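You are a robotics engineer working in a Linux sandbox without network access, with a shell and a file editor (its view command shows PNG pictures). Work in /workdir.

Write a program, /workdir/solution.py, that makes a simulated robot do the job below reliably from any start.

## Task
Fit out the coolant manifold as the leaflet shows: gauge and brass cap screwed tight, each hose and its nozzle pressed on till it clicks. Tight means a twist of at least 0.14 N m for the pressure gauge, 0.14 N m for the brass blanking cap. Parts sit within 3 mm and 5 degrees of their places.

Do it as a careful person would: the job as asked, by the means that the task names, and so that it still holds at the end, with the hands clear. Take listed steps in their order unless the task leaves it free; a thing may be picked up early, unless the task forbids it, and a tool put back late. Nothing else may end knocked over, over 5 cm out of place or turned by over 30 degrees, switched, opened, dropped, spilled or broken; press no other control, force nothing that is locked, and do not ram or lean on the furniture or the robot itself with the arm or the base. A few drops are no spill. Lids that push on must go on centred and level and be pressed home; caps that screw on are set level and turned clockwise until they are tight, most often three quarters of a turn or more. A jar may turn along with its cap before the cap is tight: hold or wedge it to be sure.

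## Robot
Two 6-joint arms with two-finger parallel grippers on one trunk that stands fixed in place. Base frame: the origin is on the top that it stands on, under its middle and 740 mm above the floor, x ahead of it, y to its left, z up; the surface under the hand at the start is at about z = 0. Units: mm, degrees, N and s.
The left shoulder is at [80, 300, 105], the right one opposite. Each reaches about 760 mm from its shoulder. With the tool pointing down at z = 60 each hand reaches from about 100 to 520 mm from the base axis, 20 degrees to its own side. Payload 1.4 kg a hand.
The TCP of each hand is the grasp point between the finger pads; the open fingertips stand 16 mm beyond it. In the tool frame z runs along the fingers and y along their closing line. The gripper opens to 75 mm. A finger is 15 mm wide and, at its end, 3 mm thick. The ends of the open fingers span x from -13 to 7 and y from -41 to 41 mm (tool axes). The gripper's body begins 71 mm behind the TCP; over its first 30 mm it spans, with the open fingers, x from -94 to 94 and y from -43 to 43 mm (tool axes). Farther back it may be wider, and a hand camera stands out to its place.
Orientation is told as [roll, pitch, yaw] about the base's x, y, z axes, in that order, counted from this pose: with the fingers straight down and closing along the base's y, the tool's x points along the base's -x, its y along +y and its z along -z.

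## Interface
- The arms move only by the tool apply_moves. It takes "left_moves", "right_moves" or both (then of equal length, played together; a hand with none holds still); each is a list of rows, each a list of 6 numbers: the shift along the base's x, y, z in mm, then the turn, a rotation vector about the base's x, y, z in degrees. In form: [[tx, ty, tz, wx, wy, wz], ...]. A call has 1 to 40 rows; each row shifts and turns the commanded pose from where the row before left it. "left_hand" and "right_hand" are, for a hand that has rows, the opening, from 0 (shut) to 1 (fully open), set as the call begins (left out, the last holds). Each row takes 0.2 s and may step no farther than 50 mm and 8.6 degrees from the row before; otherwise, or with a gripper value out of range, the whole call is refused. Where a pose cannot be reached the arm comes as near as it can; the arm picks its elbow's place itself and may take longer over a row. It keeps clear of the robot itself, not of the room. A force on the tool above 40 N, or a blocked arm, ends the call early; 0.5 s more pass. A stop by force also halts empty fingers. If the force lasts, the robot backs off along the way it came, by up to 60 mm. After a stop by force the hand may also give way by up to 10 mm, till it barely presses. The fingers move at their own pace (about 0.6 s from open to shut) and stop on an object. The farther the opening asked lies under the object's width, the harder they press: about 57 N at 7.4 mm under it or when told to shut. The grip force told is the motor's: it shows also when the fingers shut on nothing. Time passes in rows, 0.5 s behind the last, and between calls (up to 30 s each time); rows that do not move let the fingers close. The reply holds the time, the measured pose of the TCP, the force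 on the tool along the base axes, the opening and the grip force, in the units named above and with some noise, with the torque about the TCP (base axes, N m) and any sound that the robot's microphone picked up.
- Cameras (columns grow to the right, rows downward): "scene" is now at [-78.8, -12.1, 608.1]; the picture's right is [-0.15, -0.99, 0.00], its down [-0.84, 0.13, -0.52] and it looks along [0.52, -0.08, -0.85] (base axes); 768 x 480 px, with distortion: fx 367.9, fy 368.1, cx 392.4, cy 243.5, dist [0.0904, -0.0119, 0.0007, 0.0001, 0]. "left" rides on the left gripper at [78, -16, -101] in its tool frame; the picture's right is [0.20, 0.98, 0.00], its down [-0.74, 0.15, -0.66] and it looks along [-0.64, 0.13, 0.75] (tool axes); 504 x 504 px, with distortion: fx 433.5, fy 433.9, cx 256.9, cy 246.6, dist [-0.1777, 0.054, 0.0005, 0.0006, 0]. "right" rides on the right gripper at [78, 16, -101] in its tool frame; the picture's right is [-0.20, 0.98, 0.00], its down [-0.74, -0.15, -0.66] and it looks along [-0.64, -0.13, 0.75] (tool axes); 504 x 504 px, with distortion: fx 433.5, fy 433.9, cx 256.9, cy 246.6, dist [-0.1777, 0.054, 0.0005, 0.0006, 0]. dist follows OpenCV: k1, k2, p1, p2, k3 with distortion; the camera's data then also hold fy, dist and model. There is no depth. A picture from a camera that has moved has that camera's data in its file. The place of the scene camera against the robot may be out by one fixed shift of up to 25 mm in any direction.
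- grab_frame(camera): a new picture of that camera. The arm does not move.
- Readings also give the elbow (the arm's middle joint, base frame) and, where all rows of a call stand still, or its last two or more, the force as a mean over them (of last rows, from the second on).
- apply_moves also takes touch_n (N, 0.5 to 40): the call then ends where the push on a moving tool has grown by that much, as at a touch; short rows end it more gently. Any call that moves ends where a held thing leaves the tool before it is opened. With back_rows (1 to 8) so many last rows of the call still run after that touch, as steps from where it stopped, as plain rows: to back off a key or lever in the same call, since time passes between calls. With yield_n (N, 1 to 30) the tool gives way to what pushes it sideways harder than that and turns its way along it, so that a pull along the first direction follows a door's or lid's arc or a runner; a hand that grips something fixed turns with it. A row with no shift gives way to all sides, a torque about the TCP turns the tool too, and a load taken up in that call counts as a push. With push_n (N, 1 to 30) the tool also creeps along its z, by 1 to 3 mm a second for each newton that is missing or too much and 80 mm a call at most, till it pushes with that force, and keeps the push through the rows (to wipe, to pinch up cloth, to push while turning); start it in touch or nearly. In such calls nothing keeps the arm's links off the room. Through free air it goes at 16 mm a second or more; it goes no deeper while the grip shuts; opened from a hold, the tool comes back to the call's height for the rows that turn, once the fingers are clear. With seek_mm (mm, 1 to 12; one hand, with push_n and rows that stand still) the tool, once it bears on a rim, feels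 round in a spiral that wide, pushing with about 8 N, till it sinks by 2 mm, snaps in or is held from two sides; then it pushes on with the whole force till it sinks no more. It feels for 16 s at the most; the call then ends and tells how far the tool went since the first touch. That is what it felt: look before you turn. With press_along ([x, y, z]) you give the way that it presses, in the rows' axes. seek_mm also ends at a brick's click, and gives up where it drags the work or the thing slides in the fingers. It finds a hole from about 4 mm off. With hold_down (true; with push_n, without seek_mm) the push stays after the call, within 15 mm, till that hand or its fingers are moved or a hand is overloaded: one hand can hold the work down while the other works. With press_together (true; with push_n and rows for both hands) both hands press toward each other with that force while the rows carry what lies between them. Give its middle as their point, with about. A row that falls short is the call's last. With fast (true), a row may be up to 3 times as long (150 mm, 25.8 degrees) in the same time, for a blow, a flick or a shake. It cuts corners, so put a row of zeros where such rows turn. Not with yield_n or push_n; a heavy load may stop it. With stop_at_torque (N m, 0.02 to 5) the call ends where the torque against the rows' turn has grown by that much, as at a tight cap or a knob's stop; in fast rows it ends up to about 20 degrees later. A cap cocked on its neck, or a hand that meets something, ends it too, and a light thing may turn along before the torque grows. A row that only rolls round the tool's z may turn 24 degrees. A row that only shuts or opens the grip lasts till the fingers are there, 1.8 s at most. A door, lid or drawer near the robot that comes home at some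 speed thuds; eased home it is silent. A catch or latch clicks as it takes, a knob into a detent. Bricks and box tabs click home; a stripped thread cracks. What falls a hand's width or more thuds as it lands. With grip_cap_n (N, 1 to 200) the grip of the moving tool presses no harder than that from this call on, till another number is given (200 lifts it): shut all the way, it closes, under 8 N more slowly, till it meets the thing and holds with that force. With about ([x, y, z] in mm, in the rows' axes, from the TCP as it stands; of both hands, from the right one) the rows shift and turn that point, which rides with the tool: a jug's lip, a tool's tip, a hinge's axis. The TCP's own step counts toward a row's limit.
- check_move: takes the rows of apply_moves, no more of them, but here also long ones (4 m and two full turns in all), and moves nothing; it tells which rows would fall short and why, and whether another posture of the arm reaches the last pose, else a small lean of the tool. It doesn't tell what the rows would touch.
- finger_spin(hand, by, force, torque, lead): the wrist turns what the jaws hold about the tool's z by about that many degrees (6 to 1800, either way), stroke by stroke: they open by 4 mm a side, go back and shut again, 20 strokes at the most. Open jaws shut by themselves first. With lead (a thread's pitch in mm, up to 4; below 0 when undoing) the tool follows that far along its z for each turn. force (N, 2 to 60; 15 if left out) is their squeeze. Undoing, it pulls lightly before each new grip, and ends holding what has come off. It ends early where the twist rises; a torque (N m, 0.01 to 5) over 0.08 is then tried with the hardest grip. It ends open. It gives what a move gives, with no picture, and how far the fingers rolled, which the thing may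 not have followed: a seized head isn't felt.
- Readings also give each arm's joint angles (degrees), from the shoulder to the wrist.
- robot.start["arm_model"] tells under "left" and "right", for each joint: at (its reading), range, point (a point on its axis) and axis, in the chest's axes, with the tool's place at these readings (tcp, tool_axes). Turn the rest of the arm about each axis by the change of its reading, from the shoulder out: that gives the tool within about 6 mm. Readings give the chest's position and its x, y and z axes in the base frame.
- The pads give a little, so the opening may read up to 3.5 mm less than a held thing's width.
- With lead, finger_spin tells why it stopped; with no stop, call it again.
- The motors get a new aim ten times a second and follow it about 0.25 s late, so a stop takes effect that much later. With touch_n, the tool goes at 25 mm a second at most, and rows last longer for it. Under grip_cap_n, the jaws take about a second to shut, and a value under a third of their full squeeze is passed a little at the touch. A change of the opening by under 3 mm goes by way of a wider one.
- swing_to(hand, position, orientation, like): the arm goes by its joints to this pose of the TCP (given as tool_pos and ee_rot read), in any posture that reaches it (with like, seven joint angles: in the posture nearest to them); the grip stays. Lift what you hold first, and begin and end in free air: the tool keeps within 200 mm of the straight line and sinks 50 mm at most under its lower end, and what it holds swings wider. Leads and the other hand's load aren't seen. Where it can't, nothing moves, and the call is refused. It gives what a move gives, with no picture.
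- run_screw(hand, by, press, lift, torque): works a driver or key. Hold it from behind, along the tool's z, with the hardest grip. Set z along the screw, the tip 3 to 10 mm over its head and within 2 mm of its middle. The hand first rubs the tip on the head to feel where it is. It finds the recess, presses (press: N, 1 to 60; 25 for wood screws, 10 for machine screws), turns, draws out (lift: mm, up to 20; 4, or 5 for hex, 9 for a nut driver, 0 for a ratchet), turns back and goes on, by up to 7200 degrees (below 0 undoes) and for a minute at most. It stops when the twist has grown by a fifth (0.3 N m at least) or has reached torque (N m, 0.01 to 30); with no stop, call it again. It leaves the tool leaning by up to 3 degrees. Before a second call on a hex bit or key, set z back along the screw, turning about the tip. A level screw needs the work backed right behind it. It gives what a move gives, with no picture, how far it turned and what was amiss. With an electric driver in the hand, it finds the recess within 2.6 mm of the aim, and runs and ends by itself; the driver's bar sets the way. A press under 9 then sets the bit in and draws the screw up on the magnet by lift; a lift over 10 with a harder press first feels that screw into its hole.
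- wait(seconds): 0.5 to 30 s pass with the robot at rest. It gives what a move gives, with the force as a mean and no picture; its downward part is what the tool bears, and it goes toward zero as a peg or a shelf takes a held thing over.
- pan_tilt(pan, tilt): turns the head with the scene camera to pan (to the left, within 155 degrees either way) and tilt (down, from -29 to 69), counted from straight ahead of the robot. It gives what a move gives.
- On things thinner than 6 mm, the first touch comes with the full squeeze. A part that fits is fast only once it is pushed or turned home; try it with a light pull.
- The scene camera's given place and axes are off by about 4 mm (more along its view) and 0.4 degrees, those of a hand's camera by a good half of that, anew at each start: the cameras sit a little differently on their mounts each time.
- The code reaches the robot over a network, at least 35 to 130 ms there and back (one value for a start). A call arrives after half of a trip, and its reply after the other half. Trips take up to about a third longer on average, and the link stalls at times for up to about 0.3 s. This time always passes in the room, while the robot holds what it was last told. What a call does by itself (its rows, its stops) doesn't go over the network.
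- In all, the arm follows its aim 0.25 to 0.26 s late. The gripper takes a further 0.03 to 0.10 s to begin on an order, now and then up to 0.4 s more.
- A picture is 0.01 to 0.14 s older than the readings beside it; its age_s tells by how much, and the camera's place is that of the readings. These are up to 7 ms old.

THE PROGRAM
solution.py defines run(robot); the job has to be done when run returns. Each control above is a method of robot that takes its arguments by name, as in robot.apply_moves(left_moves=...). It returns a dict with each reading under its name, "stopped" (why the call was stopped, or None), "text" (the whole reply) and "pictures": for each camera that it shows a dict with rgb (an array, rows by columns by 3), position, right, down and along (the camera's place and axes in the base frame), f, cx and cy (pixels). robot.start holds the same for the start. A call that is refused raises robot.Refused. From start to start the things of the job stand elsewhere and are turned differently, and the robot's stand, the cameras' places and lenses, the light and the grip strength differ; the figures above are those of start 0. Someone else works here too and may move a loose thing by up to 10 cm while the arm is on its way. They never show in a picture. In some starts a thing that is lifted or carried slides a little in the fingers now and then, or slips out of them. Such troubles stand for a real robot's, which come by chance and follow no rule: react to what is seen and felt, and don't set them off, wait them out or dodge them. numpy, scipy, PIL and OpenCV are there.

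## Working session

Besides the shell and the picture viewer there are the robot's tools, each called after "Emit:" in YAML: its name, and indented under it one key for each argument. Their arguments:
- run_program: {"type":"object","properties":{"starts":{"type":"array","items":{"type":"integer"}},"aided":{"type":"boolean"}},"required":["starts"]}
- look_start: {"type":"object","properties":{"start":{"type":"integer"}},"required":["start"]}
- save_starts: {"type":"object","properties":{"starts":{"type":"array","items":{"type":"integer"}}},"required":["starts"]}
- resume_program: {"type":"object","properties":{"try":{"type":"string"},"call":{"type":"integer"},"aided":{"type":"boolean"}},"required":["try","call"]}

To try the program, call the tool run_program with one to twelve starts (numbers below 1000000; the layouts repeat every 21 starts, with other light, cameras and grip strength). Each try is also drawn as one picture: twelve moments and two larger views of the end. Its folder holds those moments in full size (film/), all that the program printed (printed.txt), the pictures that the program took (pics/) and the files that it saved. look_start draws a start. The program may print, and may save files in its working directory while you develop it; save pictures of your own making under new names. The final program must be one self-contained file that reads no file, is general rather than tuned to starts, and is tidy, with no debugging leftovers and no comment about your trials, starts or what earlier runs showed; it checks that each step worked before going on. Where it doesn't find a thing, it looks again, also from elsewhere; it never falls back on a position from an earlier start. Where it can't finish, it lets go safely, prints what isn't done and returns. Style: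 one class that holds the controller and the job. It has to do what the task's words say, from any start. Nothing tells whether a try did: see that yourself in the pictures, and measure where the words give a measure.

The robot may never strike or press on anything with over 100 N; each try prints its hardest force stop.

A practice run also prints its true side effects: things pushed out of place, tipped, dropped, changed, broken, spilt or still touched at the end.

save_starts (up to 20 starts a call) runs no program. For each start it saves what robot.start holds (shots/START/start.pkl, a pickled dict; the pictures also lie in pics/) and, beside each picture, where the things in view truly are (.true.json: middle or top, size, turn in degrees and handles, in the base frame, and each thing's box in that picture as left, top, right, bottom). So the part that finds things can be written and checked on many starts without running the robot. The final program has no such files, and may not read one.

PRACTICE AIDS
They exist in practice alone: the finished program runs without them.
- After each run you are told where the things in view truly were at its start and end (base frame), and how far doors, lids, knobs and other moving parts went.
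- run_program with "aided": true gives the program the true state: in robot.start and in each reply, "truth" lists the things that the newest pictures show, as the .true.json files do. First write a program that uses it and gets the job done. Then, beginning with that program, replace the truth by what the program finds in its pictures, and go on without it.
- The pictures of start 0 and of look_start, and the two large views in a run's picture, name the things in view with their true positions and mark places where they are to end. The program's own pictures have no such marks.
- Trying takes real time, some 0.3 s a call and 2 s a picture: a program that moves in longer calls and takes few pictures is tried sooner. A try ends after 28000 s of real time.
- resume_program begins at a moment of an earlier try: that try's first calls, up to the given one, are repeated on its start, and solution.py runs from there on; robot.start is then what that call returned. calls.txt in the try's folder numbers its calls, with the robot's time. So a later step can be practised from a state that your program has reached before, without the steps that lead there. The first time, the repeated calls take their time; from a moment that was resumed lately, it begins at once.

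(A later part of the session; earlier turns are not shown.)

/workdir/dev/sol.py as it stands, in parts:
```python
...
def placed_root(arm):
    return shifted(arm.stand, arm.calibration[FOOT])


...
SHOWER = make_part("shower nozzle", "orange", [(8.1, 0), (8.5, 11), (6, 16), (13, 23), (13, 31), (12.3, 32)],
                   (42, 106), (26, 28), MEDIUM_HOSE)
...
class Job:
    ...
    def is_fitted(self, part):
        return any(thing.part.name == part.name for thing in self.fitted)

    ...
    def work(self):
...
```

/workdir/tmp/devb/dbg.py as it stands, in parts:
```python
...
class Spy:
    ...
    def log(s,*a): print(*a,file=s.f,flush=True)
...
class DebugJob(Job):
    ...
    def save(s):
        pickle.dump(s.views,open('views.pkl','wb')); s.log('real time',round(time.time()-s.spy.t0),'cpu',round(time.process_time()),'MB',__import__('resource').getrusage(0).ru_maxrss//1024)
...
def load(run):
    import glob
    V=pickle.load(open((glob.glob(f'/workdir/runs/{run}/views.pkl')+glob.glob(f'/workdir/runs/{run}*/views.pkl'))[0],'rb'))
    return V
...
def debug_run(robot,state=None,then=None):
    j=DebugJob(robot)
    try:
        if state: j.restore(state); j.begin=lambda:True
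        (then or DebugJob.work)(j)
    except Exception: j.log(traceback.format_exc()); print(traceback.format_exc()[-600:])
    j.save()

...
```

Emit:
run_program:
  starts: [123,124,125,126,127,128,129,130,131,132,133,134]
  aided: false

```text
start 123: the program ran to its end; ended at 860 s after 522 calls; force stops 0; side effects: none; picture: runs/046_start123/film.png
truly, at the start (base frame, mm): pressure gauge middle [428.0, -287.0, 17.0], turned -58.0 degrees; brass blanking cap middle [137.0, -271.0, 8.0], turned 148.0 degrees; long coolant hose middle [357.0, -46.0, 63.0], turned -111.0 degrees; medium coolant hose middle [306.0, -27.0, 49.0], turned -111.0 degrees; short coolant hose middle [273.0, -292.0, 25.0], turned 94.0 degrees; needle nozzle middle [249.0, -128.0, 20.0], turned 88.0 degrees; yellow collet middle [419.0, 182.0, 23.0], turned -90.0 degrees; blue collet middle [363.0, 182.0, 23.0], turned -90.0 degrees; blue collet middle [307.0, 182.0, 23.0], turned -90.0 degrees; knurled collet nut middle [255.0, 289.0, 11.0], turned -90.0 degrees; nozzle peg board middle [340.0, -425.0, 9.0], turned -90.0 degrees; ball stylus middle [419.0, 128.0, 47.0], turned -90.0 degrees; spot drill middle [363.0, 128.0, 43.0], turned -90.0 degrees; knurled collet nut middle [255.0, 363.0, 11.0], turned -90.0 degrees; collet block middle [335.0, 155.0, 9.0], turned -90.0 degrees; coolant manifold leaflet middle [595.0, -291.0, 133.0], turned -92.0 degrees
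truly, at the end (base frame, mm): pressure gauge middle [340.0, -120.0, 51.0], turned -148.0 degrees; brass blanking cap middle [340.0, -320.0, 42.0], turned 48.0 degrees; long coolant hose middle [340.0, -220.0, 89.0], turned 129.0 degrees; medium coolant hose middle [340.0, -178.0, 75.0], turned -162.0 degrees; short coolant hose middle [340.0, -262.0, 61.0], turned -156.0 degrees; needle nozzle middle [340.0, -220.0, 154.0], turned 67.0 degrees; shower nozzle middle [340.0, -178.0, 122.0], turned -15.0 degrees; wide nozzle middle [340.0, -262.0, 92.0], turned -101.0 degrees; blue collet middle [307.0, 182.0, 23.0], turned -90.0 degrees; blue collet middle [363.0, 182.0, 23.0], turned -90.0 degrees; coolant manifold leaflet middle [595.0, -291.0, 133.0], turned -92.0 degrees; knurled collet nut middle [255.0, 289.0, 11.0], turned -90.0 degrees; spot drill middle [363.0, 128.0, 43.0], turned -90.0 degrees; edge finder middle [251.0, 128.0, 45.0], turned -90.0 degrees; engraving point middle [307.0, 128.0, 42.0], turned -90.0 degrees; knurled collet nut middle [255.0, 363.0, 11.0], turned -90.0 degrees
The manifold is fitted out.

start 124: the program ran to its end; ended at 913 s after 563 calls; force stops 0; side effects: none; picture: runs/046_start124/film.png
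truly, at the start (base frame, mm): pressure gauge middle [448.0, -122.0, 17.0], turned -130.0 degrees; brass blanking cap middle [378.0, -71.0, 8.0], turned -121.0 degrees; long coolant hose middle [520.0, 93.0, 63.0], turned -88.0 degrees; medium coolant hose middle [466.0, 91.0, 49.0], turned -88.0 degrees; short coolant hose middle [283.0, -195.0, 8.0], turned 85.0 degrees; needle nozzle middle [350.0, -411.0, 20.0], turned 42.0 degrees; shower nozzle middle [211.0, -192.0, 16.0], turned -92.0 degrees; wide nozzle middle [264.0, -348.0, 24.0], turned 39.0 degrees; yellow collet middle [419.0, 282.0, 23.0], turned -90.0 degrees; blue collet middle [363.0, 282.0, 23.0], turned -90.0 degrees; ball stylus middle [419.0, 228.0, 47.0], turned -90.0 degrees; spot drill middle [363.0, 228.0, 43.0], turned -90.0 degrees; blue collet middle [307.0, 282.0, 23.0], turned -90.0 degrees; collet block middle [335.0, 255.0, 9.0], turned -90.0 degrees; engraving point middle [307.0, 228.0, 42.0], turned -90.0 degrees; yellow collet middle [251.0, 282.0, 23.0], turned -90.0 degrees
truly, at the end (base frame, mm): pressure gauge middle [340.0, -20.0, 51.0], turned 50.0 degrees; brass blanking cap middle [340.0, -220.0, 42.0], turned -51.0 degrees; long coolant hose middle [340.0, -120.0, 89.0], turned -89.0 degrees; medium coolant hose middle [340.0, -78.0, 75.0], turned -138.0 degrees; short coolant hose middle [340.0, -162.0, 61.0], turned 71.0 degrees; needle nozzle middle [340.0, -120.0, 154.0], turned 73.0 degrees; shower nozzle middle [340.0, -78.0, 122.0], turned -123.0 degrees; wide nozzle middle [340.0, -162.0, 92.0], turned 92.0 degrees; spot drill middle [363.0, 228.0, 43.0], turned -90.0 degrees; edge finder middle [251.0, 228.0, 45.0], turned -90.0 degrees; engraving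 point middle [307.0, 228.0, 42.0], turned -90.0 degrees; ball stylus middle [419.0, 228.0, 47.0], turned -90.0 degrees; blue collet middle [363.0, 282.0, 23.0], turned -90.0 degrees; blue collet middle [307.0, 282.0, 23.0], turned -90.0 degrees; nozzle peg board middle [243.0, -336.0, 9.0], turned -104.0 degrees; yellow collet middle [419.0, 282.0, 23.0], turned -90.0 degrees
Setback in fit: the fingers did not close on it
The manifold is fitted out.

start 125: the program ran to its end; ended at 1028 s after 597 calls; force stops 0; side effects: none; picture: runs/046_start125/film.png
truly, at the start (base frame, mm): pressure gauge middle [434.0, -163.0, 17.0], turned 180.0 degrees; brass blanking cap middle [228.0, -136.0, 8.0], turned -76.0 degrees; long coolant hose middle [435.0, 119.0, 63.0], turned -96.0 degrees; medium coolant hose middle [382.0, 124.0, 49.0], turned -96.0 degrees; short coolant hose middle [283.0, -27.0, 25.0], turned 71.0 degrees; needle nozzle middle [444.0, -78.0, 20.0], turned -108.0 degrees; shower nozzle middle [176.0, -190.0, 16.0], turned -49.0 degrees; wide nozzle middle [311.0, -400.0, 14.0], turned -129.0 degrees; yellow collet middle [419.0, 282.0, 23.0], turned -90.0 degrees; blue collet middle [363.0, 282.0, 23.0], turned -90.0 degrees; ball stylus middle [419.0, 228.0, 47.0], turned -90.0 degrees; spot drill middle [363.0, 228.0, 43.0], turned -90.0 degrees; blue collet middle [307.0, 282.0, 23.0], turned -90.0 degrees; nozzle peg board middle [340.0, -325.0, 9.0], turned -90.0 degrees; collet block middle [335.0, 255.0, 9.0], turned -90.0 degrees; engraving point middle [307.0, 228.0, 42.0], turned -90.0 degrees
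truly, at the end (base frame, mm): pressure gauge middle [340.0, -20.0, 51.0], turned 69.0 degrees; brass blanking cap middle [340.0, -220.0, 42.0], turned 76.0 degrees; long coolant hose middle [340.0, -120.0, 89.0], turned -97.0 degrees; medium coolant hose middle [340.0, -78.0, 75.0], turned -146.0 degrees; short coolant hose middle [340.0, -162.0, 61.0], turned 120.0 degrees; needle nozzle middle [340.0, -120.0, 154.0], turned -167.0 degrees; shower nozzle middle [340.0, -78.0, 122.0], turned 52.0 degrees; wide nozzle middle [340.0, -162.0, 92.0], turned 0.0 degrees; edge finder middle [251.0, 228.0, 45.0], turned -90.0 degrees; spot drill middle [363.0, 228.0, 43.0], turned -90.0 degrees; engraving point middle [307.0, 228.0, 42.0], turned -90.0 degrees; ball stylus middle [419.0, 228.0, 47.0], turned -90.0 degrees; blue collet middle [307.0, 282.0, 23.0], turned -90.0 degrees; nozzle peg board middle [340.0, -325.0, 9.0], turned -90.0 degrees; blue collet middle [363.0, 282.0, 23.0], turned -90.0 degrees; yellow collet middle [251.0, 282.0, 23.0], turned -90.0 degrees
Setback in fit: the move was stopped: stopped in row 8 (right hand): the held thing left the tool; the commanded pose is now the measured one
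Setback in fit: the fingers met something
The manifold is fitted out.

start 126: the program ran to its end; ended at 702 s after 450 calls; force stops 0; side effects: none; picture: runs/046_start126/film.png
truly, at the start (base frame, mm): pressure gauge middle [188.0, -225.0, 17.0], turned 12.0 degrees; brass blanking cap middle [420.0, -483.0, 8.0], turned -177.0 degrees; long coolant hose middle [432.0, 16.0, 63.0], turned -67.0 degrees; medium coolant hose middle [383.0, -5.0, 49.0], turned -67.0 degrees; short coolant hose middle [399.0, -161.0, 25.0], turned 22.0 degrees; needle nozzle middle [420.0, -353.0, 20.0], turned 165.0 degrees; shower nozzle middle [306.0, -199.0, 16.0], turned 20.0 degrees; wide nozzle middle [198.0, -289.0, 14.0], turned 86.0 degrees; yellow collet middle [419.0, 182.0, 23.0], turned -90.0 degrees; blue collet middle [363.0, 182.0, 23.0], turned -90.0 degrees; blue collet middle [307.0, 182.0, 23.0], turned -90.0 degrees; knurled collet nut middle [255.0, 289.0, 11.0], turned -90.0 degrees; nozzle peg board middle [340.0, -425.0, 9.0], turned -90.0 degrees; ball stylus middle [419.0, 128.0, 47.0], turned -90.0 degrees; spot drill middle [363.0, 128.0, 43.0], turned -90.0 degrees; collet block middle [335.0, 155.0, 9.0], turned -90.0 degrees
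truly, at the end (base frame, mm): pressure gauge middle [340.0, -120.0, 51.0], turned 82.0 degrees; brass blanking cap middle [340.0, -320.0, 42.0], turned 156.0 degrees; long coolant hose middle [340.0, -220.0, 89.0], turned -69.0 degrees; medium coolant hose middle [340.0, -178.0, 75.0], turned -86.0 degrees; short coolant hose middle [340.0, -262.0, 61.0], turned -8.0 degrees; needle nozzle middle [340.0, -220.0, 154.0], turned 176.0 degrees; shower nozzle middle [340.0, -178.0, 122.0], turned -21.0 degrees; wide nozzle middle [340.0, -262.0, 92.0], turned -5.0 degrees; blue collet middle [363.0, 182.0, 23.0], turned -90.0 degrees; blue collet middle [307.0, 182.0, 23.0], turned -90.0 degrees; spot drill middle [363.0, 128.0, 43.0], turned -90.0 degrees; edge finder middle [251.0, 128.0, 45.0], turned -90.0 degrees; knurled collet nut middle [255.0, 289.0, 11.0], turned -90.0 degrees; engraving point middle [307.0, 128.0, 42.0], turned -90.0 degrees; yellow collet middle [419.0, 182.0, 23.0], turned -90.0 degrees; yellow collet middle [251.0, 182.0, 23.0], turned -90.0 degrees
The manifold is fitted out.

start 127: the program ran to its end; ended at 795 s after 504 calls; force stops 0; side effects: none; picture: runs/046_start127/film.png
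truly, at the start (base frame, mm): pressure gauge middle [187.0, -47.0, 17.0], turned -102.0 degrees; brass blanking cap middle [419.0, -242.0, 8.0], turned -146.0 degrees; long coolant hose middle [424.0, -58.0, 63.0], turned -103.0 degrees; medium coolant hose middle [371.0, -46.0, 49.0], turned -103.0 degrees; short coolant hose middle [132.0, -12.0, 25.0], turned -122.0 degrees; needle nozzle middle [427.0, -303.0, 20.0], turned 18.0 degrees; wide nozzle middle [298.0, -221.0, 14.0], turned 149.0 degrees; yellow collet middle [419.0, 182.0, 23.0], turned -90.0 degrees; blue collet middle [363.0, 182.0, 23.0], turned -90.0 degrees; blue collet middle [307.0, 182.0, 23.0], turned -90.0 degrees; knurled collet nut middle [255.0, 289.0, 11.0], turned -90.0 degrees; nozzle peg board middle [340.0, -425.0, 9.0], turned -90.0 degrees; ball stylus middle [419.0, 128.0, 47.0], turned -90.0 degrees; knurled collet nut middle [255.0, 363.0, 11.0], turned -90.0 degrees; spot drill middle [363.0, 128.0, 43.0], turned -90.0 degrees; collet block middle [335.0, 155.0, 9.0], turned -90.0 degrees
truly, at the end (base frame, mm): pressure gauge middle [340.0, -120.0, 51.0], turned -172.0 degrees; brass blanking cap middle [340.0, -320.0, 42.0], turned -26.0 degrees; long coolant hose middle [340.0, -220.0, 89.0], turned 138.0 degrees; medium coolant hose middle [340.0, -178.0, 75.0], turned 179.0 degrees; short coolant hose middle [340.0, -262.0, 61.0], turned -75.0 degrees; needle nozzle middle [340.0, -220.0, 154.0], turned 29.0 degrees; shower nozzle middle [340.0, -178.0, 122.0], turned -101.0 degrees; wide nozzle middle [340.0, -262.0, 92.0], turned -122.0 degrees; coolant manifold leaflet middle [592.0, -241.0, 133.0], turned -87.0 degrees; nozzle peg board middle [340.0,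 -425.0, 9.0], turned -90.0 degrees; blue collet middle [363.0, 182.0, 23.0], turned -90.0 degrees; blue collet middle [307.0, 182.0, 23.0], turned -90.0 degrees; spot drill middle [363.0, 128.0, 43.0], turned -90.0 degrees; knurled collet nut middle [255.0, 289.0, 11.0], turned -90.0 degrees; edge finder middle [251.0, 128.0, 45.0], turned -90.0 degrees; yellow collet middle [419.0, 182.0, 23.0], turned -90.0 degrees
Setback in fit: it is not where it was
The manifold is fitted out.

start 128: the program ran to its end; ended at 811 s after 496 calls; force stops 0; side effects: none; picture: runs/046_start128/film.png
truly, at the start (base frame, mm): pressure gauge middle [436.0, -100.0, 17.0], turned -51.0 degrees; brass blanking cap middle [414.0, -241.0, 8.0], turned -37.0 degrees; long coolant hose middle [289.0, -25.0, 63.0], turned -61.0 degrees; medium coolant hose middle [241.0, -51.0, 49.0], turned -61.0 degrees; short coolant hose middle [245.0, -188.0, 25.0], turned 161.0 degrees; shower nozzle middle [227.0, -267.0, 16.0], turned -132.0 degrees; yellow collet middle [419.0, 182.0, 23.0], turned -90.0 degrees; blue collet middle [363.0, 182.0, 23.0], turned -90.0 degrees; blue collet middle [307.0, 182.0, 23.0], turned -90.0 degrees; knurled collet nut middle [255.0, 289.0, 11.0], turned -90.0 degrees; nozzle peg board middle [340.0, -425.0, 9.0], turned -90.0 degrees; ball stylus middle [419.0, 128.0, 47.0], turned -90.0 degrees; spot drill middle [363.0, 128.0, 43.0], turned -90.0 degrees; knurled collet nut middle [255.0, 363.0, 11.0], turned -90.0 degrees; collet block middle [335.0, 155.0, 9.0], turned -90.0 degrees; engraving point middle [307.0, 128.0, 42.0], turned -90.0 degrees
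truly, at the end (base frame, mm): pressure gauge middle [340.0, -120.0, 51.0], turned 109.0 degrees; brass blanking cap middle [340.0, -320.0, 42.0], turned 73.0 degrees; long coolant hose middle [340.0, -220.0, 89.0], turned -112.0 degrees; medium coolant hose middle [340.0, -178.0, 75.0], turned -113.0 degrees; short coolant hose middle [340.0, -262.0, 61.0], turned -90.0 degrees; needle nozzle middle [340.0, -220.0, 154.0], turned -10.0 degrees; shower nozzle middle [340.0, -178.0, 122.0], turned -3.0 degrees; wide nozzle middle [340.0, -262.0, 92.0], turned 84.0 degrees; blue collet middle [363.0, 182.0, 23.0], turned -90.0 degrees; blue collet middle [307.0, 182.0, 23.0], turned -90.0 degrees; spot drill middle [363.0, 128.0, 43.0], turned -90.0 degrees; knurled collet nut middle [255.0, 289.0, 11.0], turned -90.0 degrees; yellow collet middle [419.0, 182.0, 23.0], turned -90.0 degrees; edge finder middle [251.0, 128.0, 45.0], turned -90.0 degrees; engraving point middle [307.0, 128.0, 42.0], turned -90.0 degrees; knurled collet nut middle [255.0, 363.0, 11.0], turned -90.0 degrees
The manifold is fitted out.

start 129: the program ran to its end; ended at 771 s after 465 calls; force stops 0; side effects: none; picture: runs/046_start129/film.png
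truly, at the start (base frame, mm): pressure gauge middle [239.0, -349.0, 17.0], turned -4.0 degrees; brass blanking cap middle [235.0, -186.0, 8.0], turned -88.0 degrees; long coolant hose middle [421.0, -51.0, 63.0], turned -101.0 degrees; medium coolant hose middle [368.0, -41.0, 49.0], turned -101.0 degrees; short coolant hose middle [178.0, -135.0, 25.0], turned -49.0 degrees; needle nozzle middle [272.0, -267.0, 20.0], turned 138.0 degrees; shower nozzle middle [443.0, -166.0, 16.0], turned -111.0 degrees; wide nozzle middle [455.0, -257.0, 14.0], turned 166.0 degrees; yellow collet middle [419.0, 182.0, 23.0], turned -90.0 degrees; blue collet middle [363.0, 182.0, 23.0], turned -90.0 degrees; blue collet middle [307.0, 182.0, 23.0], turned -90.0 degrees; knurled collet nut middle [255.0, 289.0, 11.0], turned -90.0 degrees; nozzle peg board middle [340.0, -425.0, 9.0], turned -90.0 degrees; ball stylus middle [419.0, 128.0, 47.0], turned -90.0 degrees; spot drill middle [363.0, 128.0, 43.0], turned -90.0 degrees; collet block middle [335.0, 155.0, 9.0], turned -90.0 degrees
truly, at the end (base frame, mm): pressure gauge middle [340.0, -120.0, 51.0], turned -4.0 degrees; brass blanking cap middle [340.0, -320.0, 42.0], turned -119.0 degrees; long coolant hose middle [340.0, -220.0, 89.0], turned 138.0 degrees; medium coolant hose middle [340.0, -178.0, 75.0], turned 170.0 degrees; short coolant hose middle [340.0, -262.0, 61.0], turned -89.0 degrees; needle nozzle middle [340.0, -220.0, 154.0], turned -143.0 degrees; shower nozzle middle [340.0, -178.0, 122.0], turned 28.0 degrees; wide nozzle middle [340.0, -262.0, 92.0], turned -65.0 degrees; blue collet middle [363.0, 182.0, 23.0], turned -90.0 degrees; blue collet middle [307.0, 182.0, 23.0], turned -90.0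 degrees; spot drill middle [363.0, 128.0, 43.0], turned -90.0 degrees; knurled collet nut middle [255.0, 289.0, 11.0], turned -90.0 degrees; yellow collet middle [419.0, 182.0, 23.0], turned -90.0 degrees; edge finder middle [251.0, 128.0, 45.0], turned -90.0 degrees; engraving point middle [307.0, 128.0, 42.0], turned -90.0 degrees; knurled collet nut middle [255.0, 363.0, 11.0], turned -90.0 degrees
The manifold is fitted out.

start 130: the program ran to its end; ended at 2627 s after 1629 calls; force stops 0; side effects: none; picture: runs/046_start130/film.png
truly, at the start (base frame, mm): pressure gauge middle [458.0, 69.0, 17.0], turned -95.0 degrees; brass blanking cap middle [412.0, -292.0, 8.0], turned -34.0 degrees; long coolant hose middle [331.0, -26.0, 63.0], turned -70.0 degrees; medium coolant hose middle [280.0, -44.0, 49.0], turned -70.0 degrees; short coolant hose middle [348.0, -165.0, 25.0], turned 158.0 degrees; needle nozzle middle [231.0, -263.0, 20.0], turned -151.0 degrees; wide nozzle middle [125.0, -270.0, 14.0], turned 105.0 degrees; yellow collet middle [369.0, 182.0, 23.0], turned -90.0 degrees; coolant manifold leaflet middle [557.0, -260.0, 133.0], turned -94.0 degrees; blue collet middle [313.0, 182.0, 23.0], turned -90.0 degrees; tool holder leaflet middle [539.0, 400.0, 133.0], turned -90.0 degrees; ball stylus middle [369.0, 128.0, 47.0], turned -90.0 degrees; spot drill middle [313.0, 128.0, 43.0], turned -90.0 degrees; blue collet middle [257.0, 182.0, 23.0], turned -90.0 degrees; nozzle peg board middle [290.0, -425.0, 9.0], turned -90.0 degrees; collet block middle [285.0, 155.0, 9.0], turned -90.0 degrees
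truly, at the end (base frame, mm): pressure gauge middle [290.0, -120.0, 51.0], turned -87.0 degrees; brass blanking cap middle [290.0, -320.0, 42.0], turned -73.0 degrees; long coolant hose middle [290.0, -220.0, 89.0], turned 172.0 degrees; medium coolant hose middle [290.0, -178.0, 75.0], turned -80.0 degrees; short coolant hose middle [290.0, -262.0, 61.0], turned -11.0 degrees; needle nozzle middle [290.0, -220.0, 154.0], turned -171.0 degrees; shower nozzle middle [290.0, -178.0, 122.0], turned 130.0 degrees; wide nozzle middle [97.0, -239.0, 14.0], turned 130.0 degrees; tool holder leaflet middle [539.0, 400.0, 133.0], turned -90.0 degrees; blue collet middle [313.0, 182.0, 23.0], turned -90.0 degrees; yellow collet middle [369.0, 182.0, 23.0], turned -90.0 degrees; coolant manifold leaflet middle [557.0, -260.0, 133.0], turned -94.0 degrees; ball stylus middle [369.0, 128.0, 47.0], turned -90.0 degrees; spot drill middle [313.0, 128.0, 43.0], turned -90.0 degrees; blue collet middle [257.0, 182.0, 23.0], turned -90.0 degrees; engraving point middle [257.0, 128.0, 42.0], turned -90.0 degrees
Setback in fit: the move was stopped: stopped in row 7 (right hand): the held thing left the tool; the commanded pose is now the measured one
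Setback in fit: out of reach
Setback in fit: the hand does not get to its place
Setback in fit: no free way
Setback in fit: the hand does not get to its place
Setback in fit: the hand does not get to its place
Setback in fit: no free way
Setback in fit: no free way
Setback in fit: no free way
Setback in fit: no free way
Setback in fit: no free way
Setback in fit: the hand does not get to its place
Setback in fit: no free way
Setback in fit: no free way
Setback in fit: no free way
Setback in fit: no free way
Setback in fit: no free way
Setback in fit: no free way
Not done: wide nozzle not fitted

start 131: the program ran to its end; ended at 792 s after 463 calls; force stops 0; side effects: none; picture: runs/046_start131/film.png
truly, at the start (base frame, mm): pressure gauge middle [89.0, -47.0, 17.0], turned 144.0 degrees; brass blanking cap middle [119.0, -108.0, 8.0], turned -84.0 degrees; long coolant hose middle [374.0, -33.0, 63.0], turned -89.0 degrees; medium coolant hose middle [320.0, -34.0, 49.0], turned -89.0 degrees; short coolant hose middle [443.0, 69.0, 25.0], turned 100.0 degrees; needle nozzle middle [359.0, -113.0, 20.0], turned 88.0 degrees; shower nozzle middle [371.0, -352.0, 16.0], turned 122.0 degrees; wide nozzle middle [348.0, -188.0, 14.0], turned 2.0 degrees; coolant manifold leaflet middle [540.0, -238.0, 133.0], turned -84.0 degrees; yellow collet middle [369.0, 182.0, 23.0], turned -90.0 degrees; blue collet middle [313.0, 182.0, 23.0], turned -90.0 degrees; tool holder leaflet middle [539.0, 400.0, 133.0], turned -90.0 degrees; ball stylus middle [369.0, 128.0, 47.0], turned -90.0 degrees; spot drill middle [313.0, 128.0, 43.0], turned -90.0 degrees; blue collet middle [257.0, 182.0, 23.0], turned -90.0 degrees; nozzle peg board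 middle [290.0, -425.0, 9.0], turned -90.0 degrees
truly, at the end (base frame, mm): pressure gauge middle [290.0, -120.0, 51.0], turned -147.0 degrees; brass blanking cap middle [290.0, -320.0, 42.0], turned -174.0 degrees; long coolant hose middle [290.0, -220.0, 89.0], turned -138.0 degrees; medium coolant hose middle [290.0, -178.0, 75.0], turned -168.0 degrees; short coolant hose middle [290.0, -262.0, 61.0], turned 130.0 degrees; needle nozzle middle [290.0, -220.0, 154.0], turned -21.0 degrees; shower nozzle middle [290.0, -178.0, 122.0], turned -168.0 degrees; wide nozzle middle [290.0, -262.0, 92.0], turned 171.0 degrees; tool holder leaflet middle [539.0, 400.0, 133.0], turned -90.0 degrees; blue collet middle [313.0, 182.0, 23.0], turned -90.0 degrees; yellow collet middle [369.0, 182.0, 23.0], turned -90.0 degrees; coolant manifold leaflet middle [540.0, -238.0, 133.0], turned -84.0 degrees; ball stylus middle [369.0, 128.0, 47.0], turned -90.0 degrees; spot drill middle [313.0, 128.0, 43.0], turned -90.0 degrees; blue collet middle [257.0, 182.0, 23.0], turned -90.0 degrees; engraving point middle [257.0, 128.0, 42.0], turned -90.0 degrees
The manifold is fitted out.

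start 132: the program ran to its end; ended at 782 s after 468 calls; force stops 0; side effects: none; picture: runs/046_start132/film.png
truly, at the start (base frame, mm): pressure gauge middle [445.0, -71.0, 17.0], turned -3.0 degrees; long coolant hose middle [305.0, -44.0, 63.0], turned -73.0 degrees; medium coolant hose middle [254.0, -60.0, 49.0], turned -73.0 degrees; short coolant hose middle [247.0, -154.0, 25.0], turned 8.0 degrees; shower nozzle middle [232.0, -255.0, 16.0], turned -50.0 degrees; wide nozzle middle [279.0, -343.0, 14.0], turned -128.0 degrees; yellow collet middle [419.0, 182.0, 23.0], turned -90.0 degrees; blue collet middle [363.0, 182.0, 23.0], turned -90.0 degrees; blue collet middle [307.0, 182.0, 23.0], turned -90.0 degrees; knurled collet nut middle [255.0, 289.0, 11.0], turned -90.0 degrees; nozzle peg board middle [340.0, -425.0, 9.0], turned -90.0 degrees; ball stylus middle [419.0, 128.0, 47.0], turned -90.0 degrees; spot drill middle [363.0, 128.0, 43.0], turned -90.0 degrees; knurled collet nut middle [255.0, 363.0, 11.0], turned -90.0 degrees; collet block middle [335.0, 155.0, 9.0], turned -90.0 degrees; yellow collet middle [251.0, 182.0, 23.0], turned -90.0 degrees
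truly, at the end (base frame, mm): pressure gauge middle [340.0, -120.0, 51.0], turned -83.0 degrees; brass blanking cap middle [340.0, -320.0, 42.0], turned 26.0 degrees; long coolant hose middle [340.0, -220.0, 89.0], turned -73.0 degrees; medium coolant hose middle [340.0, -178.0, 75.0], turned -123.0 degrees; short coolant hose middle [340.0, -262.0, 61.0], turned 97.0 degrees; needle nozzle middle [340.0, -220.0, 154.0], turned 174.0 degrees; shower nozzle middle [340.0, -178.0, 122.0], turned -50.0 degrees; wide nozzle middle [340.0, -262.0, 92.0], turned -78.0 degrees; blue collet middle [363.0, 182.0, 23.0], turned -90.0 degrees; blue collet middle [307.0, 182.0, 23.0], turned -90.0 degrees; spot drill middle [363.0, 128.0, 43.0], turned -90.0 degrees; knurled collet nut middle [255.0, 289.0, 11.0], turned -90.0 degrees; edge finder middle [251.0, 128.0, 45.0], turned -90.0 degrees; engraving point middle [307.0, 128.0, 42.0], turned -90.0 degrees; yellow collet middle [419.0, 182.0, 23.0], turned -90.0 degrees; yellow collet middle [251.0, 182.0, 23.0], turned -90.0 degrees
The manifold is fitted out.

start 133: the program ran to its end; ended at 739 s after 450 calls; force stops 0; side effects: none; picture: runs/046_start133/film.png
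truly, at the start (base frame, mm): pressure gauge middle [128.0, -121.0, 17.0], turned -83.0 degrees; brass blanking cap middle [208.0, -434.0, 14.0], turned -17.0 degrees; long coolant hose middle [290.0, -43.0, 63.0], turned -91.0 degrees; medium coolant hose middle [236.0, -42.0, 49.0], turned -91.0 degrees; short coolant hose middle [233.0, -205.0, 25.0], turned 5.0 degrees; needle nozzle middle [336.0, -502.0, 20.0], turned 111.0 degrees; shower nozzle middle [381.0, -514.0, 16.0], turned 152.0 degrees; wide nozzle middle [366.0, -270.0, 14.0], turned -63.0 degrees; yellow collet middle [369.0, 182.0, 23.0], turned -90.0 degrees; blue collet middle [313.0, 182.0, 23.0], turned -90.0 degrees; tool holder leaflet middle [539.0, 400.0, 133.0], turned -90.0 degrees; ball stylus middle [369.0, 128.0, 47.0], turned -90.0 degrees; blue collet middle [257.0, 182.0, 23.0], turned -90.0 degrees; spot drill middle [313.0, 128.0, 43.0], turned -90.0 degrees; collet block middle [285.0, 155.0, 9.0], turned -90.0 degrees; knurled collet nut middle [205.0, 289.0, 11.0], turned -90.0 degrees
truly, at the end (base frame, mm): pressure gauge middle [290.0, -120.0, 51.0], turned -123.0 degrees; brass blanking cap middle [290.0, -320.0, 42.0], turned 129.0 degrees; long coolant hose middle [290.0, -220.0, 89.0], turned -150.0 degrees; medium coolant hose middle [290.0, -178.0, 75.0], turned -71.0 degrees; short coolant hose middle [290.0, -262.0, 61.0], turned 84.0 degrees; needle nozzle middle [290.0, -220.0, 154.0], turned 122.0 degrees; shower nozzle middle [290.0, -178.0, 122.0], turned -79.0 degrees; wide nozzle middle [290.0, -262.0, 92.0], turned 116.0 degrees; tool holder leaflet middle [539.0, 400.0, 133.0], turned -90.0 degrees; coolant manifold leaflet middle [555.0, -193.0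, 133.0], turned -93.0 degrees; blue collet middle [313.0, 182.0, 23.0], turned -90.0 degrees; yellow collet middle [369.0, 182.0, 23.0], turned -90.0 degrees; ball stylus middle [369.0, 128.0, 47.0], turned -90.0 degrees; spot drill middle [313.0, 128.0, 43.0], turned -90.0 degrees; blue collet middle [257.0, 182.0, 23.0], turned -90.0 degrees; engraving point middle [257.0, 128.0, 42.0], turned -90.0 degrees
The manifold is fitted out.

start 134: the program ran to its end; ended at 1040 s after 648 calls; force stops 0; side effects: none; picture: runs/046_start134/film.png
truly, at the start (base frame, mm): pressure gauge middle [426.0, -109.0, 17.0], turned -109.0 degrees; brass blanking cap middle [240.0, -246.0, 8.0], turned 65.0 degrees; long coolant hose middle [532.0, 121.0, 63.0], turned -76.0 degrees; medium coolant hose middle [480.0, 108.0, 49.0], turned -76.0 degrees; short coolant hose middle [210.0, -75.0, 25.0], turned 147.0 degrees; needle nozzle middle [412.0, -167.0, 20.0], turned 18.0 degrees; shower nozzle middle [224.0, -149.0, 16.0], turned -69.0 degrees; wide nozzle middle [288.0, -205.0, 14.0], turned -86.0 degrees; yellow collet middle [419.0, 282.0, 23.0], turned -90.0 degrees; blue collet middle [363.0, 282.0, 23.0], turned -90.0 degrees; ball stylus middle [419.0, 228.0, 47.0], turned -90.0 degrees; spot drill middle [363.0, 228.0, 43.0], turned -90.0 degrees; blue collet middle [307.0, 282.0, 23.0], turned -90.0 degrees; collet block middle [335.0, 255.0, 9.0], turned -90.0 degrees; nozzle peg board middle [340.0, -325.0, 9.0], turned -90.0 degrees; engraving point middle [307.0, 228.0, 42.0], turned -90.0 degrees
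truly, at the end (base frame, mm): pressure gauge middle [340.0, -20.0, 51.0], turned 112.0 degrees; brass blanking cap middle [340.0, -220.0, 42.0], turned 155.0 degrees; long coolant hose middle [340.0, -120.0, 89.0], turned -75.0 degrees; medium coolant hose middle [340.0, -78.0, 75.0], turned -94.0 degrees; short coolant hose middle [340.0, -162.0, 61.0], turned 128.0 degrees; needle nozzle middle [340.0, -120.0, 154.0], turned -11.0 degrees; shower nozzle middle [340.0, -78.0, 122.0], turned -60.0 degrees; wide nozzle middle [340.0, -162.0, 92.0], turned -138.0 degrees; spot drill middle [363.0, 228.0, 43.0], turned -90.0 degrees; ball stylus middle [419.0, 228.0, 47.0], turned -90.0 degrees; engraving point middle [307.0, 228.0, 42.0], turned -90.0 degrees; edge finder middle [251.0, 228.0, 45.0], turned -90.0 degrees; blue collet middle [363.0, 282.0, 23.0], turned -90.0 degrees; blue collet middle [307.0, 282.0, 23.0], turned -90.0 degrees; yellow collet middle [419.0, 282.0, 23.0], turned -90.0 degrees; yellow collet middle [251.0, 282.0, 23.0], turned -90.0 degrees
Setback in fit: the move was stopped: stopped in row 12 (right hand): the held thing left the tool; the commanded pose is now the measured one
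Setback in fit: the fingers met something
The manifold is fitted out.
```

```bash
cd /workdir && cmp solution.py tmp/sol_046.py && echo same && ls runs/046_start130 runs/046_start130/film && ls runs/046_start130/pics | wc -l && ls runs/046_start130/pics | sed -n '150,156p' && head -5 runs/046_start130/calls.txt
```

```text
same
runs/046_start130:
calls.txt
film
film.png
pics
printed.txt
solution.py

runs/046_start130/film:
00_0s.png
01_162s.png
02_347s.png
03_687s.png
04_1090s.png
05_1412s.png
06_1499s.png
07_1800s.png
08_2038s.png
09_2277s.png
10_2390s.png
11_2627s.png
504
152_left.png
1543_left.json
1543_left.png
1546_left.json
1546_left.png
1551_right.json
1551_right.png
1 3.4 s apply_moves
2 6.8 s apply_moves
3 6.8 s grab_frame
4 7.2 s check_move
5 10.6 s apply_moves
```

View /workdir/runs/046_start130/film.png

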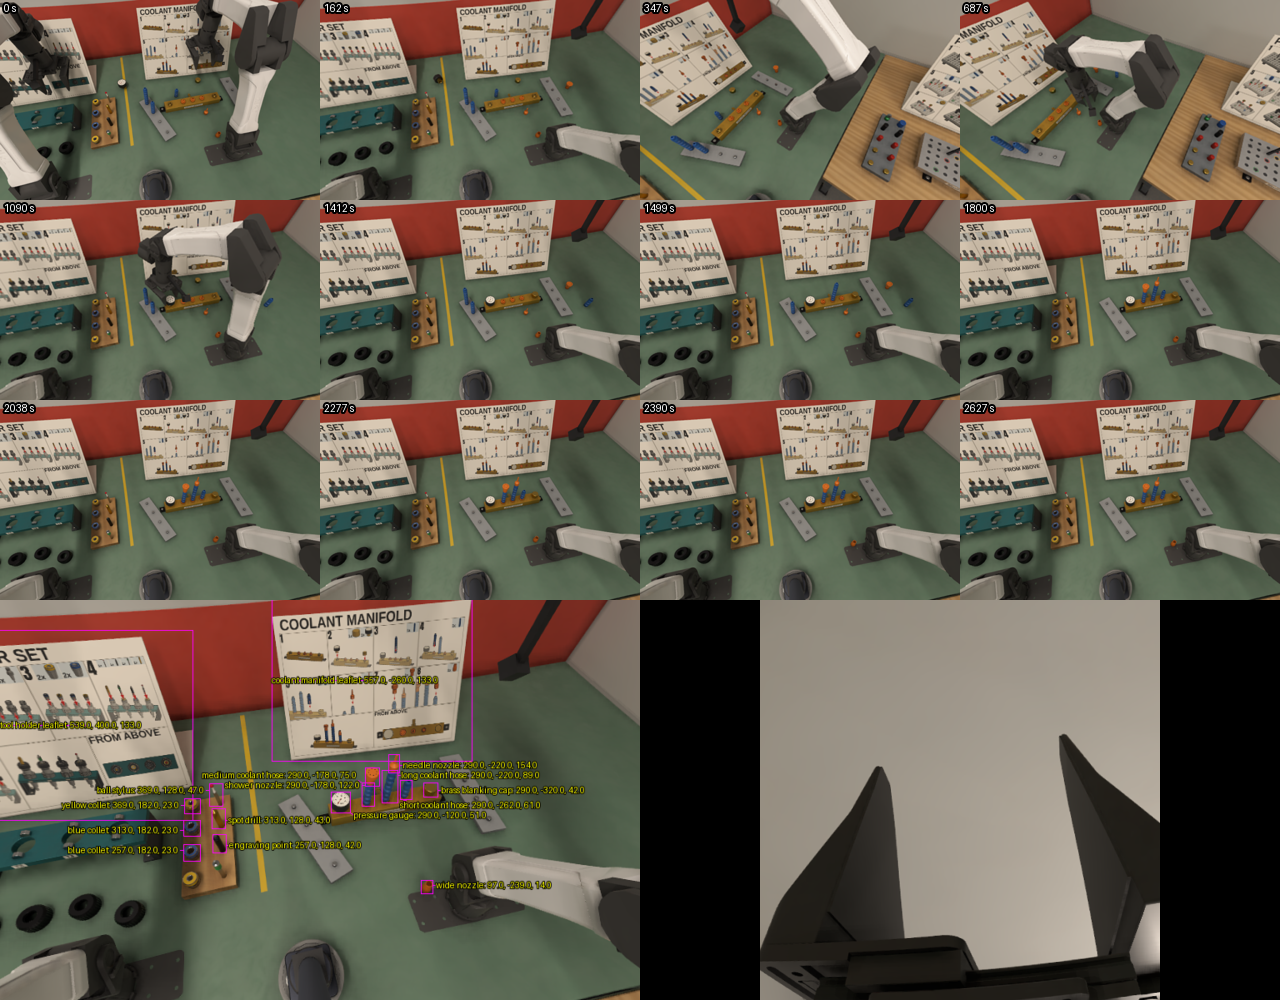

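```bash
cd /workdir && ls -d runs/*_start{4,25,46,67,88,109} 2>/dev/null | xargs; for r in $(ls -d runs/*_start{4,25,46,67,88,109} 2>/dev/null); do [ -f $r/log.txt ] && { echo "## $r $(tail -1 $r/printed.txt)"; grep -h "WIDE" $r/log.txt | grep "^DIRECT\|^REMOVAL\|^SET" | cut -c1-120 | head -7; grep -h SETBACK $r/log.txt | cut -c1-80 | uniq -c | head -5; }; done; python - <<'E'
import json,glob,pickle
for k in (4,25):
    for f in glob.glob(f'/workdir/shots/{k}/pics/*scene*.true.json'):
        T=json.load(open(f)); T=T if isinstance(T,list) else T.get('things',T)
        print(k,[(t['name'],t['centre']) for t in T if 'wide' in t['name'] or 'manifold'==t['name'][-8:]])
E
ls runs/046_start130/pics | grep png | sort -n | awk -F_ '{printf "%s%s ", $1, substr($2,1,1)}' | fold -w 220
```

```text
runs/020_start4 runs/025_start4 runs/026_start4 runs/031_start4 runs/033_start25 runs/034_start25 runs/036_start4 runs/037_start46 runs/039_start67 runs/040_start88 runs/042_start109
## runs/020_start4 
## runs/025_start4 Not done: []
      2 SETBACK Setback('it is not where it was')
      1 SETBACK Setback('the hand does not get to its place')
## runs/031_start4 Not done: pressure gauge not fitted
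DIRECT WIDE(-166,-53|1.8) 4 cost 10.7 lean -34 h 11 0.8s
DIRECT WIDE(-165,-54|1.9) 6 cost 10.5 lean -26 h 12 0.9s
      6 SETBACK Setback('it is not where it was')
      1 SETBACK Setback('it does not go on its nipple')
      1 SETBACK Setback('it did not stay on')
      2 SETBACK Setback('it is not where it was')
## runs/034_start25 The manifold is fitted out.
DIRECT WIDE(-165,-52|1.8) 8 cost 8.8 lean -17 h 12 0.8s
DIRECT WIDE(-168,-54|1.8) 3 cost 12.8 lean -33 h 10 0.9s
## runs/036_start4 
## runs/037_start46 Not done: long hose not fitted, needle nozzle not fitted
DIRECT WIDE(-167,-54|1.8) 5 cost 11.0 lean -34 h 10 1.3s
DIRECT WIDE(-166,-55|1.8) 4 cost 10.3 lean -25 h 11 1.0s
      1 SETBACK Setback('the move was stopped: chaos')
      5 SETBACK Setback('no hand can get at it')
      1 SETBACK Setback('the move was stopped: chaos')
      4 SETBACK Setback('no hand can get at it')
## runs/039_start67 The manifold is fitted out.
DIRECT WIDE(-167,-51|1.8) 4 cost 10.3 lean -34 h 10 1.1s
DIRECT WIDE(-165,-50|1.8) 2 cost 18.2 lean -32 h 11 0.8s
REMOVAL WIDE(-165,-50|1.8) none 10.1s
DIRECT WIDE(-165,-52|1.8) 5 cost 10.2 lean -34 h 11 0.9s
      1 SETBACK Setback('no free way')
## runs/040_start88 The manifold is fitted out.
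DIRECT WIDE(-167,-53|1.7) 2 cost 12.7 lean -36 h 12 0.9s
DIRECT WIDE(-165,-54|1.8) 7 cost 10.1 lean -31 h 12 1.2s
4 [('wide nozzle', [125.0, -270.0, 14.0])]
000l 000r 000s 004s 007r 011r 015r 019r 022r 026r 030s 034r 038r 042s 046r 050r 054r 058r 062r 066r 069r 073r 077r 082r 087r 093r 102s 105r 109s 112r 116r 119r 123r 126s 129r 135l 138l 142l 145l 148l 152l 155l 158l 164r 
167r 171r 174r 178r 182s 184s 187r 190r 196l 202r 205r 209r 212r 215r 219r 224l 230r 237l 246s 249r 254r 258r 264r 267r 278s 281r 284s 287r 290r 293r 296r 300s 303r 306r 309r 312r 316r 319r 322r 326s 328s 331r 334r 339l 
345r 350l 355r 358r 362r 365r 368r 371r 386r 392s 395r 398s 401r 404r 407r 410r 413s 416r 419r 422r 425r 428r 431r 435r 438r 442s 444s 447r 450r 453r 458r 463r 470r 474r 483s 486r 490r 492r 498r 501r 510s 513r 517r 519r 
524r 527r 530r 618s 621r 625r 627r 633r 636r 641r 719s 722r 725s 728r 731s 734r 737s 740r 743s 746l 749s 752r 756r 760r 766r 769r 772r 775r 781r 784s 787r 791r 794r 799r 802r 805r 811r 814s 817r 821r 825r 831r 835r 840r 
847r 850s 853r 857r 861r 868r 871r 877r 883r 886s 889r 893r 895r 900r 903r 907r 911r 918r 921s 924l 933l 944s 947l 958l 968s 971l 986s 989l 1027l 1037s 1040l 1059l 1069s 1072l 1082s 1085l 1163s 1166l 1182s 1185l 1195s 11
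98l 1215s 1218l 1223l 1233s 1236l 1252s 1255l 1266r 1269r 1272r 1275s 1278l 1291l 1297s 1300l 1303l 1381s 1384l 1462s 1465l 1543l 1546l 1551r 1554s 1557l 1652r 1655r 1658r 1662r 1665r 1668r 1672r 1675r 1678r 
```

```bash
cd /workdir && cat > solution.py <<'E'
import sys; sys.path.insert(0,'/workdir/dev')
from dbg import *
def short(j):
    R=j.recover; n=[0]
    def recover():
        R(); n[0]+=j.is_fitted(SHOWER)
        if n[0]>=3: raise KeyError('enough')
    j.recover=recover; j.work()
def run(robot): debug_run(robot,None,short)
E
cat dev/fake.py | head -40; for r in 034_start25 039_start67 040_start88; do python - <<E
import sys; sys.path.insert(0,'/workdir/dev')
from dbg import *
import glob
f=sorted(glob.glob('/workdir/runs/$r/st*.pkl'),key=lambda f:int(f.split('/st')[-1][:-4]))[-1]; d=pickle.load(open(f,'rb'))
print('$r',[(a.side,a.root[:3,3],placed_root(a)[:3,3]) for a in d['arms']])
E
done
```

```text
from dbg import *
class Fake:
    """Kinematic stand-in: moves exactly, shows a stored scene picture."""
    class Refused(Exception): pass
    def __init__(s,k,scene=None):
        s.start=pickle.load(open(f'/workdir/shots/{k}/start.pkl','rb')); s.r=dict(s.start); s.r['stopped']=None; s.r['text']=''; s.scene=scene
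        s.mount={a:inverse(read_pose(s.r,a))@read_camera(s.start['pictures'][a]) for a in('left','right')}
    def apply_moves(s,**k):
        s.r=dict(s.r)
        for a in('left','right'):
            T=read_pose(s.r,a)
            for row in k.get(a+'_moves',[]):
                row=np.array(row); assert length(row[:3])<=50 and (length(row[3:])<=8.6 or 0),row; T=nudged(T,row)
            s.r[a+'_tool_pos']=T[:3,3]; s.r[a+'_ee_rot']=Rotation.from_matrix(T[:3,:3]@TOOL_DOWN).as_euler('xyz',degrees=True)
            if a+'_hand' in k: s.r[a+'_opening']=k[a+'_hand']*75
        return s.r
    def check_move(s,**k): return dict(text='every row is in reach')
    def grab_frame(s,camera):
        p=dict(s.scene or s.start['pictures'][camera]) if camera=='scene' else dict(s.start['pictures'][camera])
        if camera!='scene':
            C=read_pose(s.r,camera)@s.mount[camera]; p.update(position=C[:3,3],right=C[:3,0],down=C[:3,1],along=C[:3,2])
        return dict(pictures={camera:p})
034_start25 [('left', array([ 60. , 299.9,  64.1]), array([-229. ,  520.4,   64.1])), ('right', array([  60. , -300.1,   64.1]), array([-242.6,  -77.7,   64.3]))]
039_start67 [('left', array([ 60.1, 300. ,  64.1]), array([-228.9,  519.7,   63.5])), ('right', array([  60.1, -300. ,   64.1]), array([-242.4,  -78. ,   63.4]))]
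040_start88 [('left', array([ 60.1, 300. ,  64. ]), array([-232. ,  518.8,   63.6])), ('right', array([  60.1, -300. ,   64. ]), array([-242.8,  -77.8,   63.6]))]
```

Emit:
run_program:
  starts: [130]
  aided: true

```text
start 130: the program ran to its end; ended at 39 s after 21 calls; force stops 0; side effects: none; picture: runs/047_start130/film.png
truly, at the start (base frame, mm): pressure gauge middle [458.0, 69.0, 17.0], turned -95.0 degrees; brass blanking cap middle [412.0, -292.0, 8.0], turned -34.0 degrees; long coolant hose middle [331.0, -26.0, 63.0], turned -70.0 degrees; medium coolant hose middle [280.0, -44.0, 49.0], turned -70.0 degrees; short coolant hose middle [348.0, -165.0, 25.0], turned 158.0 degrees; needle nozzle middle [231.0, -263.0, 20.0], turned -151.0 degrees; wide nozzle middle [125.0, -270.0, 14.0], turned 105.0 degrees; yellow collet middle [369.0, 182.0, 23.0], turned -90.0 degrees; coolant manifold leaflet middle [557.0, -260.0, 133.0], turned -94.0 degrees; blue collet middle [313.0, 182.0, 23.0], turned -90.0 degrees; tool holder leaflet middle [539.0, 400.0, 133.0], turned -90.0 degrees; ball stylus middle [369.0, 128.0, 47.0], turned -90.0 degrees; spot drill middle [313.0, 128.0, 43.0], turned -90.0 degrees; blue collet middle [257.0, 182.0, 23.0], turned -90.0 degrees; nozzle peg board middle [290.0, -425.0, 9.0], turned -90.0 degrees; collet block middle [285.0, 155.0, 9.0], turned -90.0 degrees
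truly, at the end (base frame, mm): pressure gauge middle [458.0, 69.0, 17.0], turned -95.0 degrees; brass blanking cap middle [412.0, -292.0, 8.0], turned -34.0 degrees; long coolant hose middle [331.0, -26.0, 63.0], turned -70.0 degrees; medium coolant hose middle [280.0, -44.0, 49.0], turned -70.0 degrees; short coolant hose middle [348.0, -165.0, 25.0], turned 158.0 degrees; needle nozzle middle [231.0, -263.0, 20.0], turned -151.0 degrees; shower nozzle middle [321.0, -503.0, 16.0], turned 79.0 degrees; wide nozzle middle [125.0, -270.0, 14.0], turned 105.0 degrees; hose peg board middle [255.0, -54.0, 9.0], turned -70.0 degrees; nozzle peg board middle [290.0, -425.0, 9.0], turned -90.0 degrees; coolant manifold leaflet middle [557.0, -260.0, 133.0], turned -94.0 degrees; spot drill middle [313.0, 128.0, 43.0], turned -90.0 degrees; engraving point middle [257.0, 128.0, 42.0], turned -90.0 degrees; ball stylus middle [369.0, 128.0, 47.0], turned -90.0 degrees; edge finder middle [201.0, 128.0, 45.0], turned -90.0 degrees; collet block middle [285.0, 155.0, 9.0], turned -90.0 degrees
, line 1913, in fit
    self.pick(arm, *self.fetch(part))
                    ~~~~~~~~~~^^^^^^
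  File "/workdir/dev/sol.py", line 1896, in fetch
    thing = self.locate(part)
  File "/workdir/dev/dbg.py", line 52, in locate
    s.log('==== LOCATE',part.name); s.state(f'st{s.spy.n}.pkl'); return super().locate(part)
                                    ~~~~~~~^^^^^^^^^^^^^^^^^^^^
  File "/workdir/dev/dbg.py", line 113, in state
    pickle.dump(d,open(name,'wb')); s.log('STATE',name,'call',s.spy.n)
    ~~~~~~~~~~~^^^^^^^^^^^^^^^^^^^
AttributeError: Can't get local object 'short.<locals>.recover'
```

```bash
cd /workdir && cat >> dev/dbg.py <<'E'

class Short(DebugJob):
    """practice only: ends after a few setbacks at the last part"""
    late=0
    def recover(s):
        super().recover(); s.late+=s.is_fitted(SHOWER)
        if s.late>=3: raise KeyError('enough')
def short_run(robot):
    j=Short(robot)
    try: j.work()
    except Exception: j.log(traceback.format_exc()); print(traceback.format_exc()[-100:])
    j.save()
E
cat > solution.py <<'E'
import sys; sys.path.insert(0,'/workdir/dev')
from dbg import *
def run(robot): short_run(robot)
E
```

```text
(no output)
```

Emit:
run_program:
  starts: [130]
  aided: true

```text
start 130: the program ran to its end; ended at 1124 s after 651 calls; force stops 0; side effects: none; picture: runs/048_start130/film.png
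truly, at the start (base frame, mm): pressure gauge middle [458.0, 69.0, 17.0], turned -95.0 degrees; brass blanking cap middle [412.0, -292.0, 8.0], turned -34.0 degrees; long coolant hose middle [331.0, -26.0, 63.0], turned -70.0 degrees; medium coolant hose middle [280.0, -44.0, 49.0], turned -70.0 degrees; short coolant hose middle [348.0, -165.0, 25.0], turned 158.0 degrees; needle nozzle middle [231.0, -263.0, 20.0], turned -151.0 degrees; wide nozzle middle [125.0, -270.0, 14.0], turned 105.0 degrees; yellow collet middle [369.0, 182.0, 23.0], turned -90.0 degrees; coolant manifold leaflet middle [557.0, -260.0, 133.0], turned -94.0 degrees; blue collet middle [313.0, 182.0, 23.0], turned -90.0 degrees; tool holder leaflet middle [539.0, 400.0, 133.0], turned -90.0 degrees; ball stylus middle [369.0, 128.0, 47.0], turned -90.0 degrees; spot drill middle [313.0, 128.0, 43.0], turned -90.0 degrees; blue collet middle [257.0, 182.0, 23.0], turned -90.0 degrees; nozzle peg board middle [290.0, -425.0, 9.0], turned -90.0 degrees; collet block middle [285.0, 155.0, 9.0], turned -90.0 degrees
truly, at the end (base frame, mm): pressure gauge middle [290.0, -120.0, 51.0], turned -67.0 degrees; brass blanking cap middle [290.0, -320.0, 42.0], turned -93.0 degrees; long coolant hose middle [290.0, -220.0, 89.0], turned -71.0 degrees; medium coolant hose middle [290.0, -178.0, 75.0], turned -91.0 degrees; short coolant hose middle [290.0, -262.0, 61.0], turned 148.0 degrees; needle nozzle middle [290.0, -220.0, 154.0], turned -103.0 degrees; shower nozzle middle [290.0, -178.0, 122.0], turned -92.0 degrees; wide nozzle middle [290.0, -262.0, 92.0], turned 34.0 degrees; tool holder leaflet middle [539.0, 400.0, 133.0], turned -90.0 degrees; blue collet middle [313.0, 182.0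, 23.0], turned -90.0 degrees; yellow collet middle [369.0, 182.0, 23.0], turned -90.0 degrees; ball stylus middle [369.0, 128.0, 47.0], turned -90.0 degrees; spot drill middle [313.0, 128.0, 43.0], turned -90.0 degrees; coolant manifold leaflet middle [557.0, -260.0, 133.0], turned -94.0 degrees; blue collet middle [257.0, 182.0, 23.0], turned -90.0 degrees; engraving point middle [257.0, 128.0, 42.0], turned -90.0 degrees
Setback in fit: the move was stopped: stopped in row 8 (right hand): the held thing left the tool; the commanded pose is now the measured one
Setback in fit: no free way
The manifold is fitted out.
```

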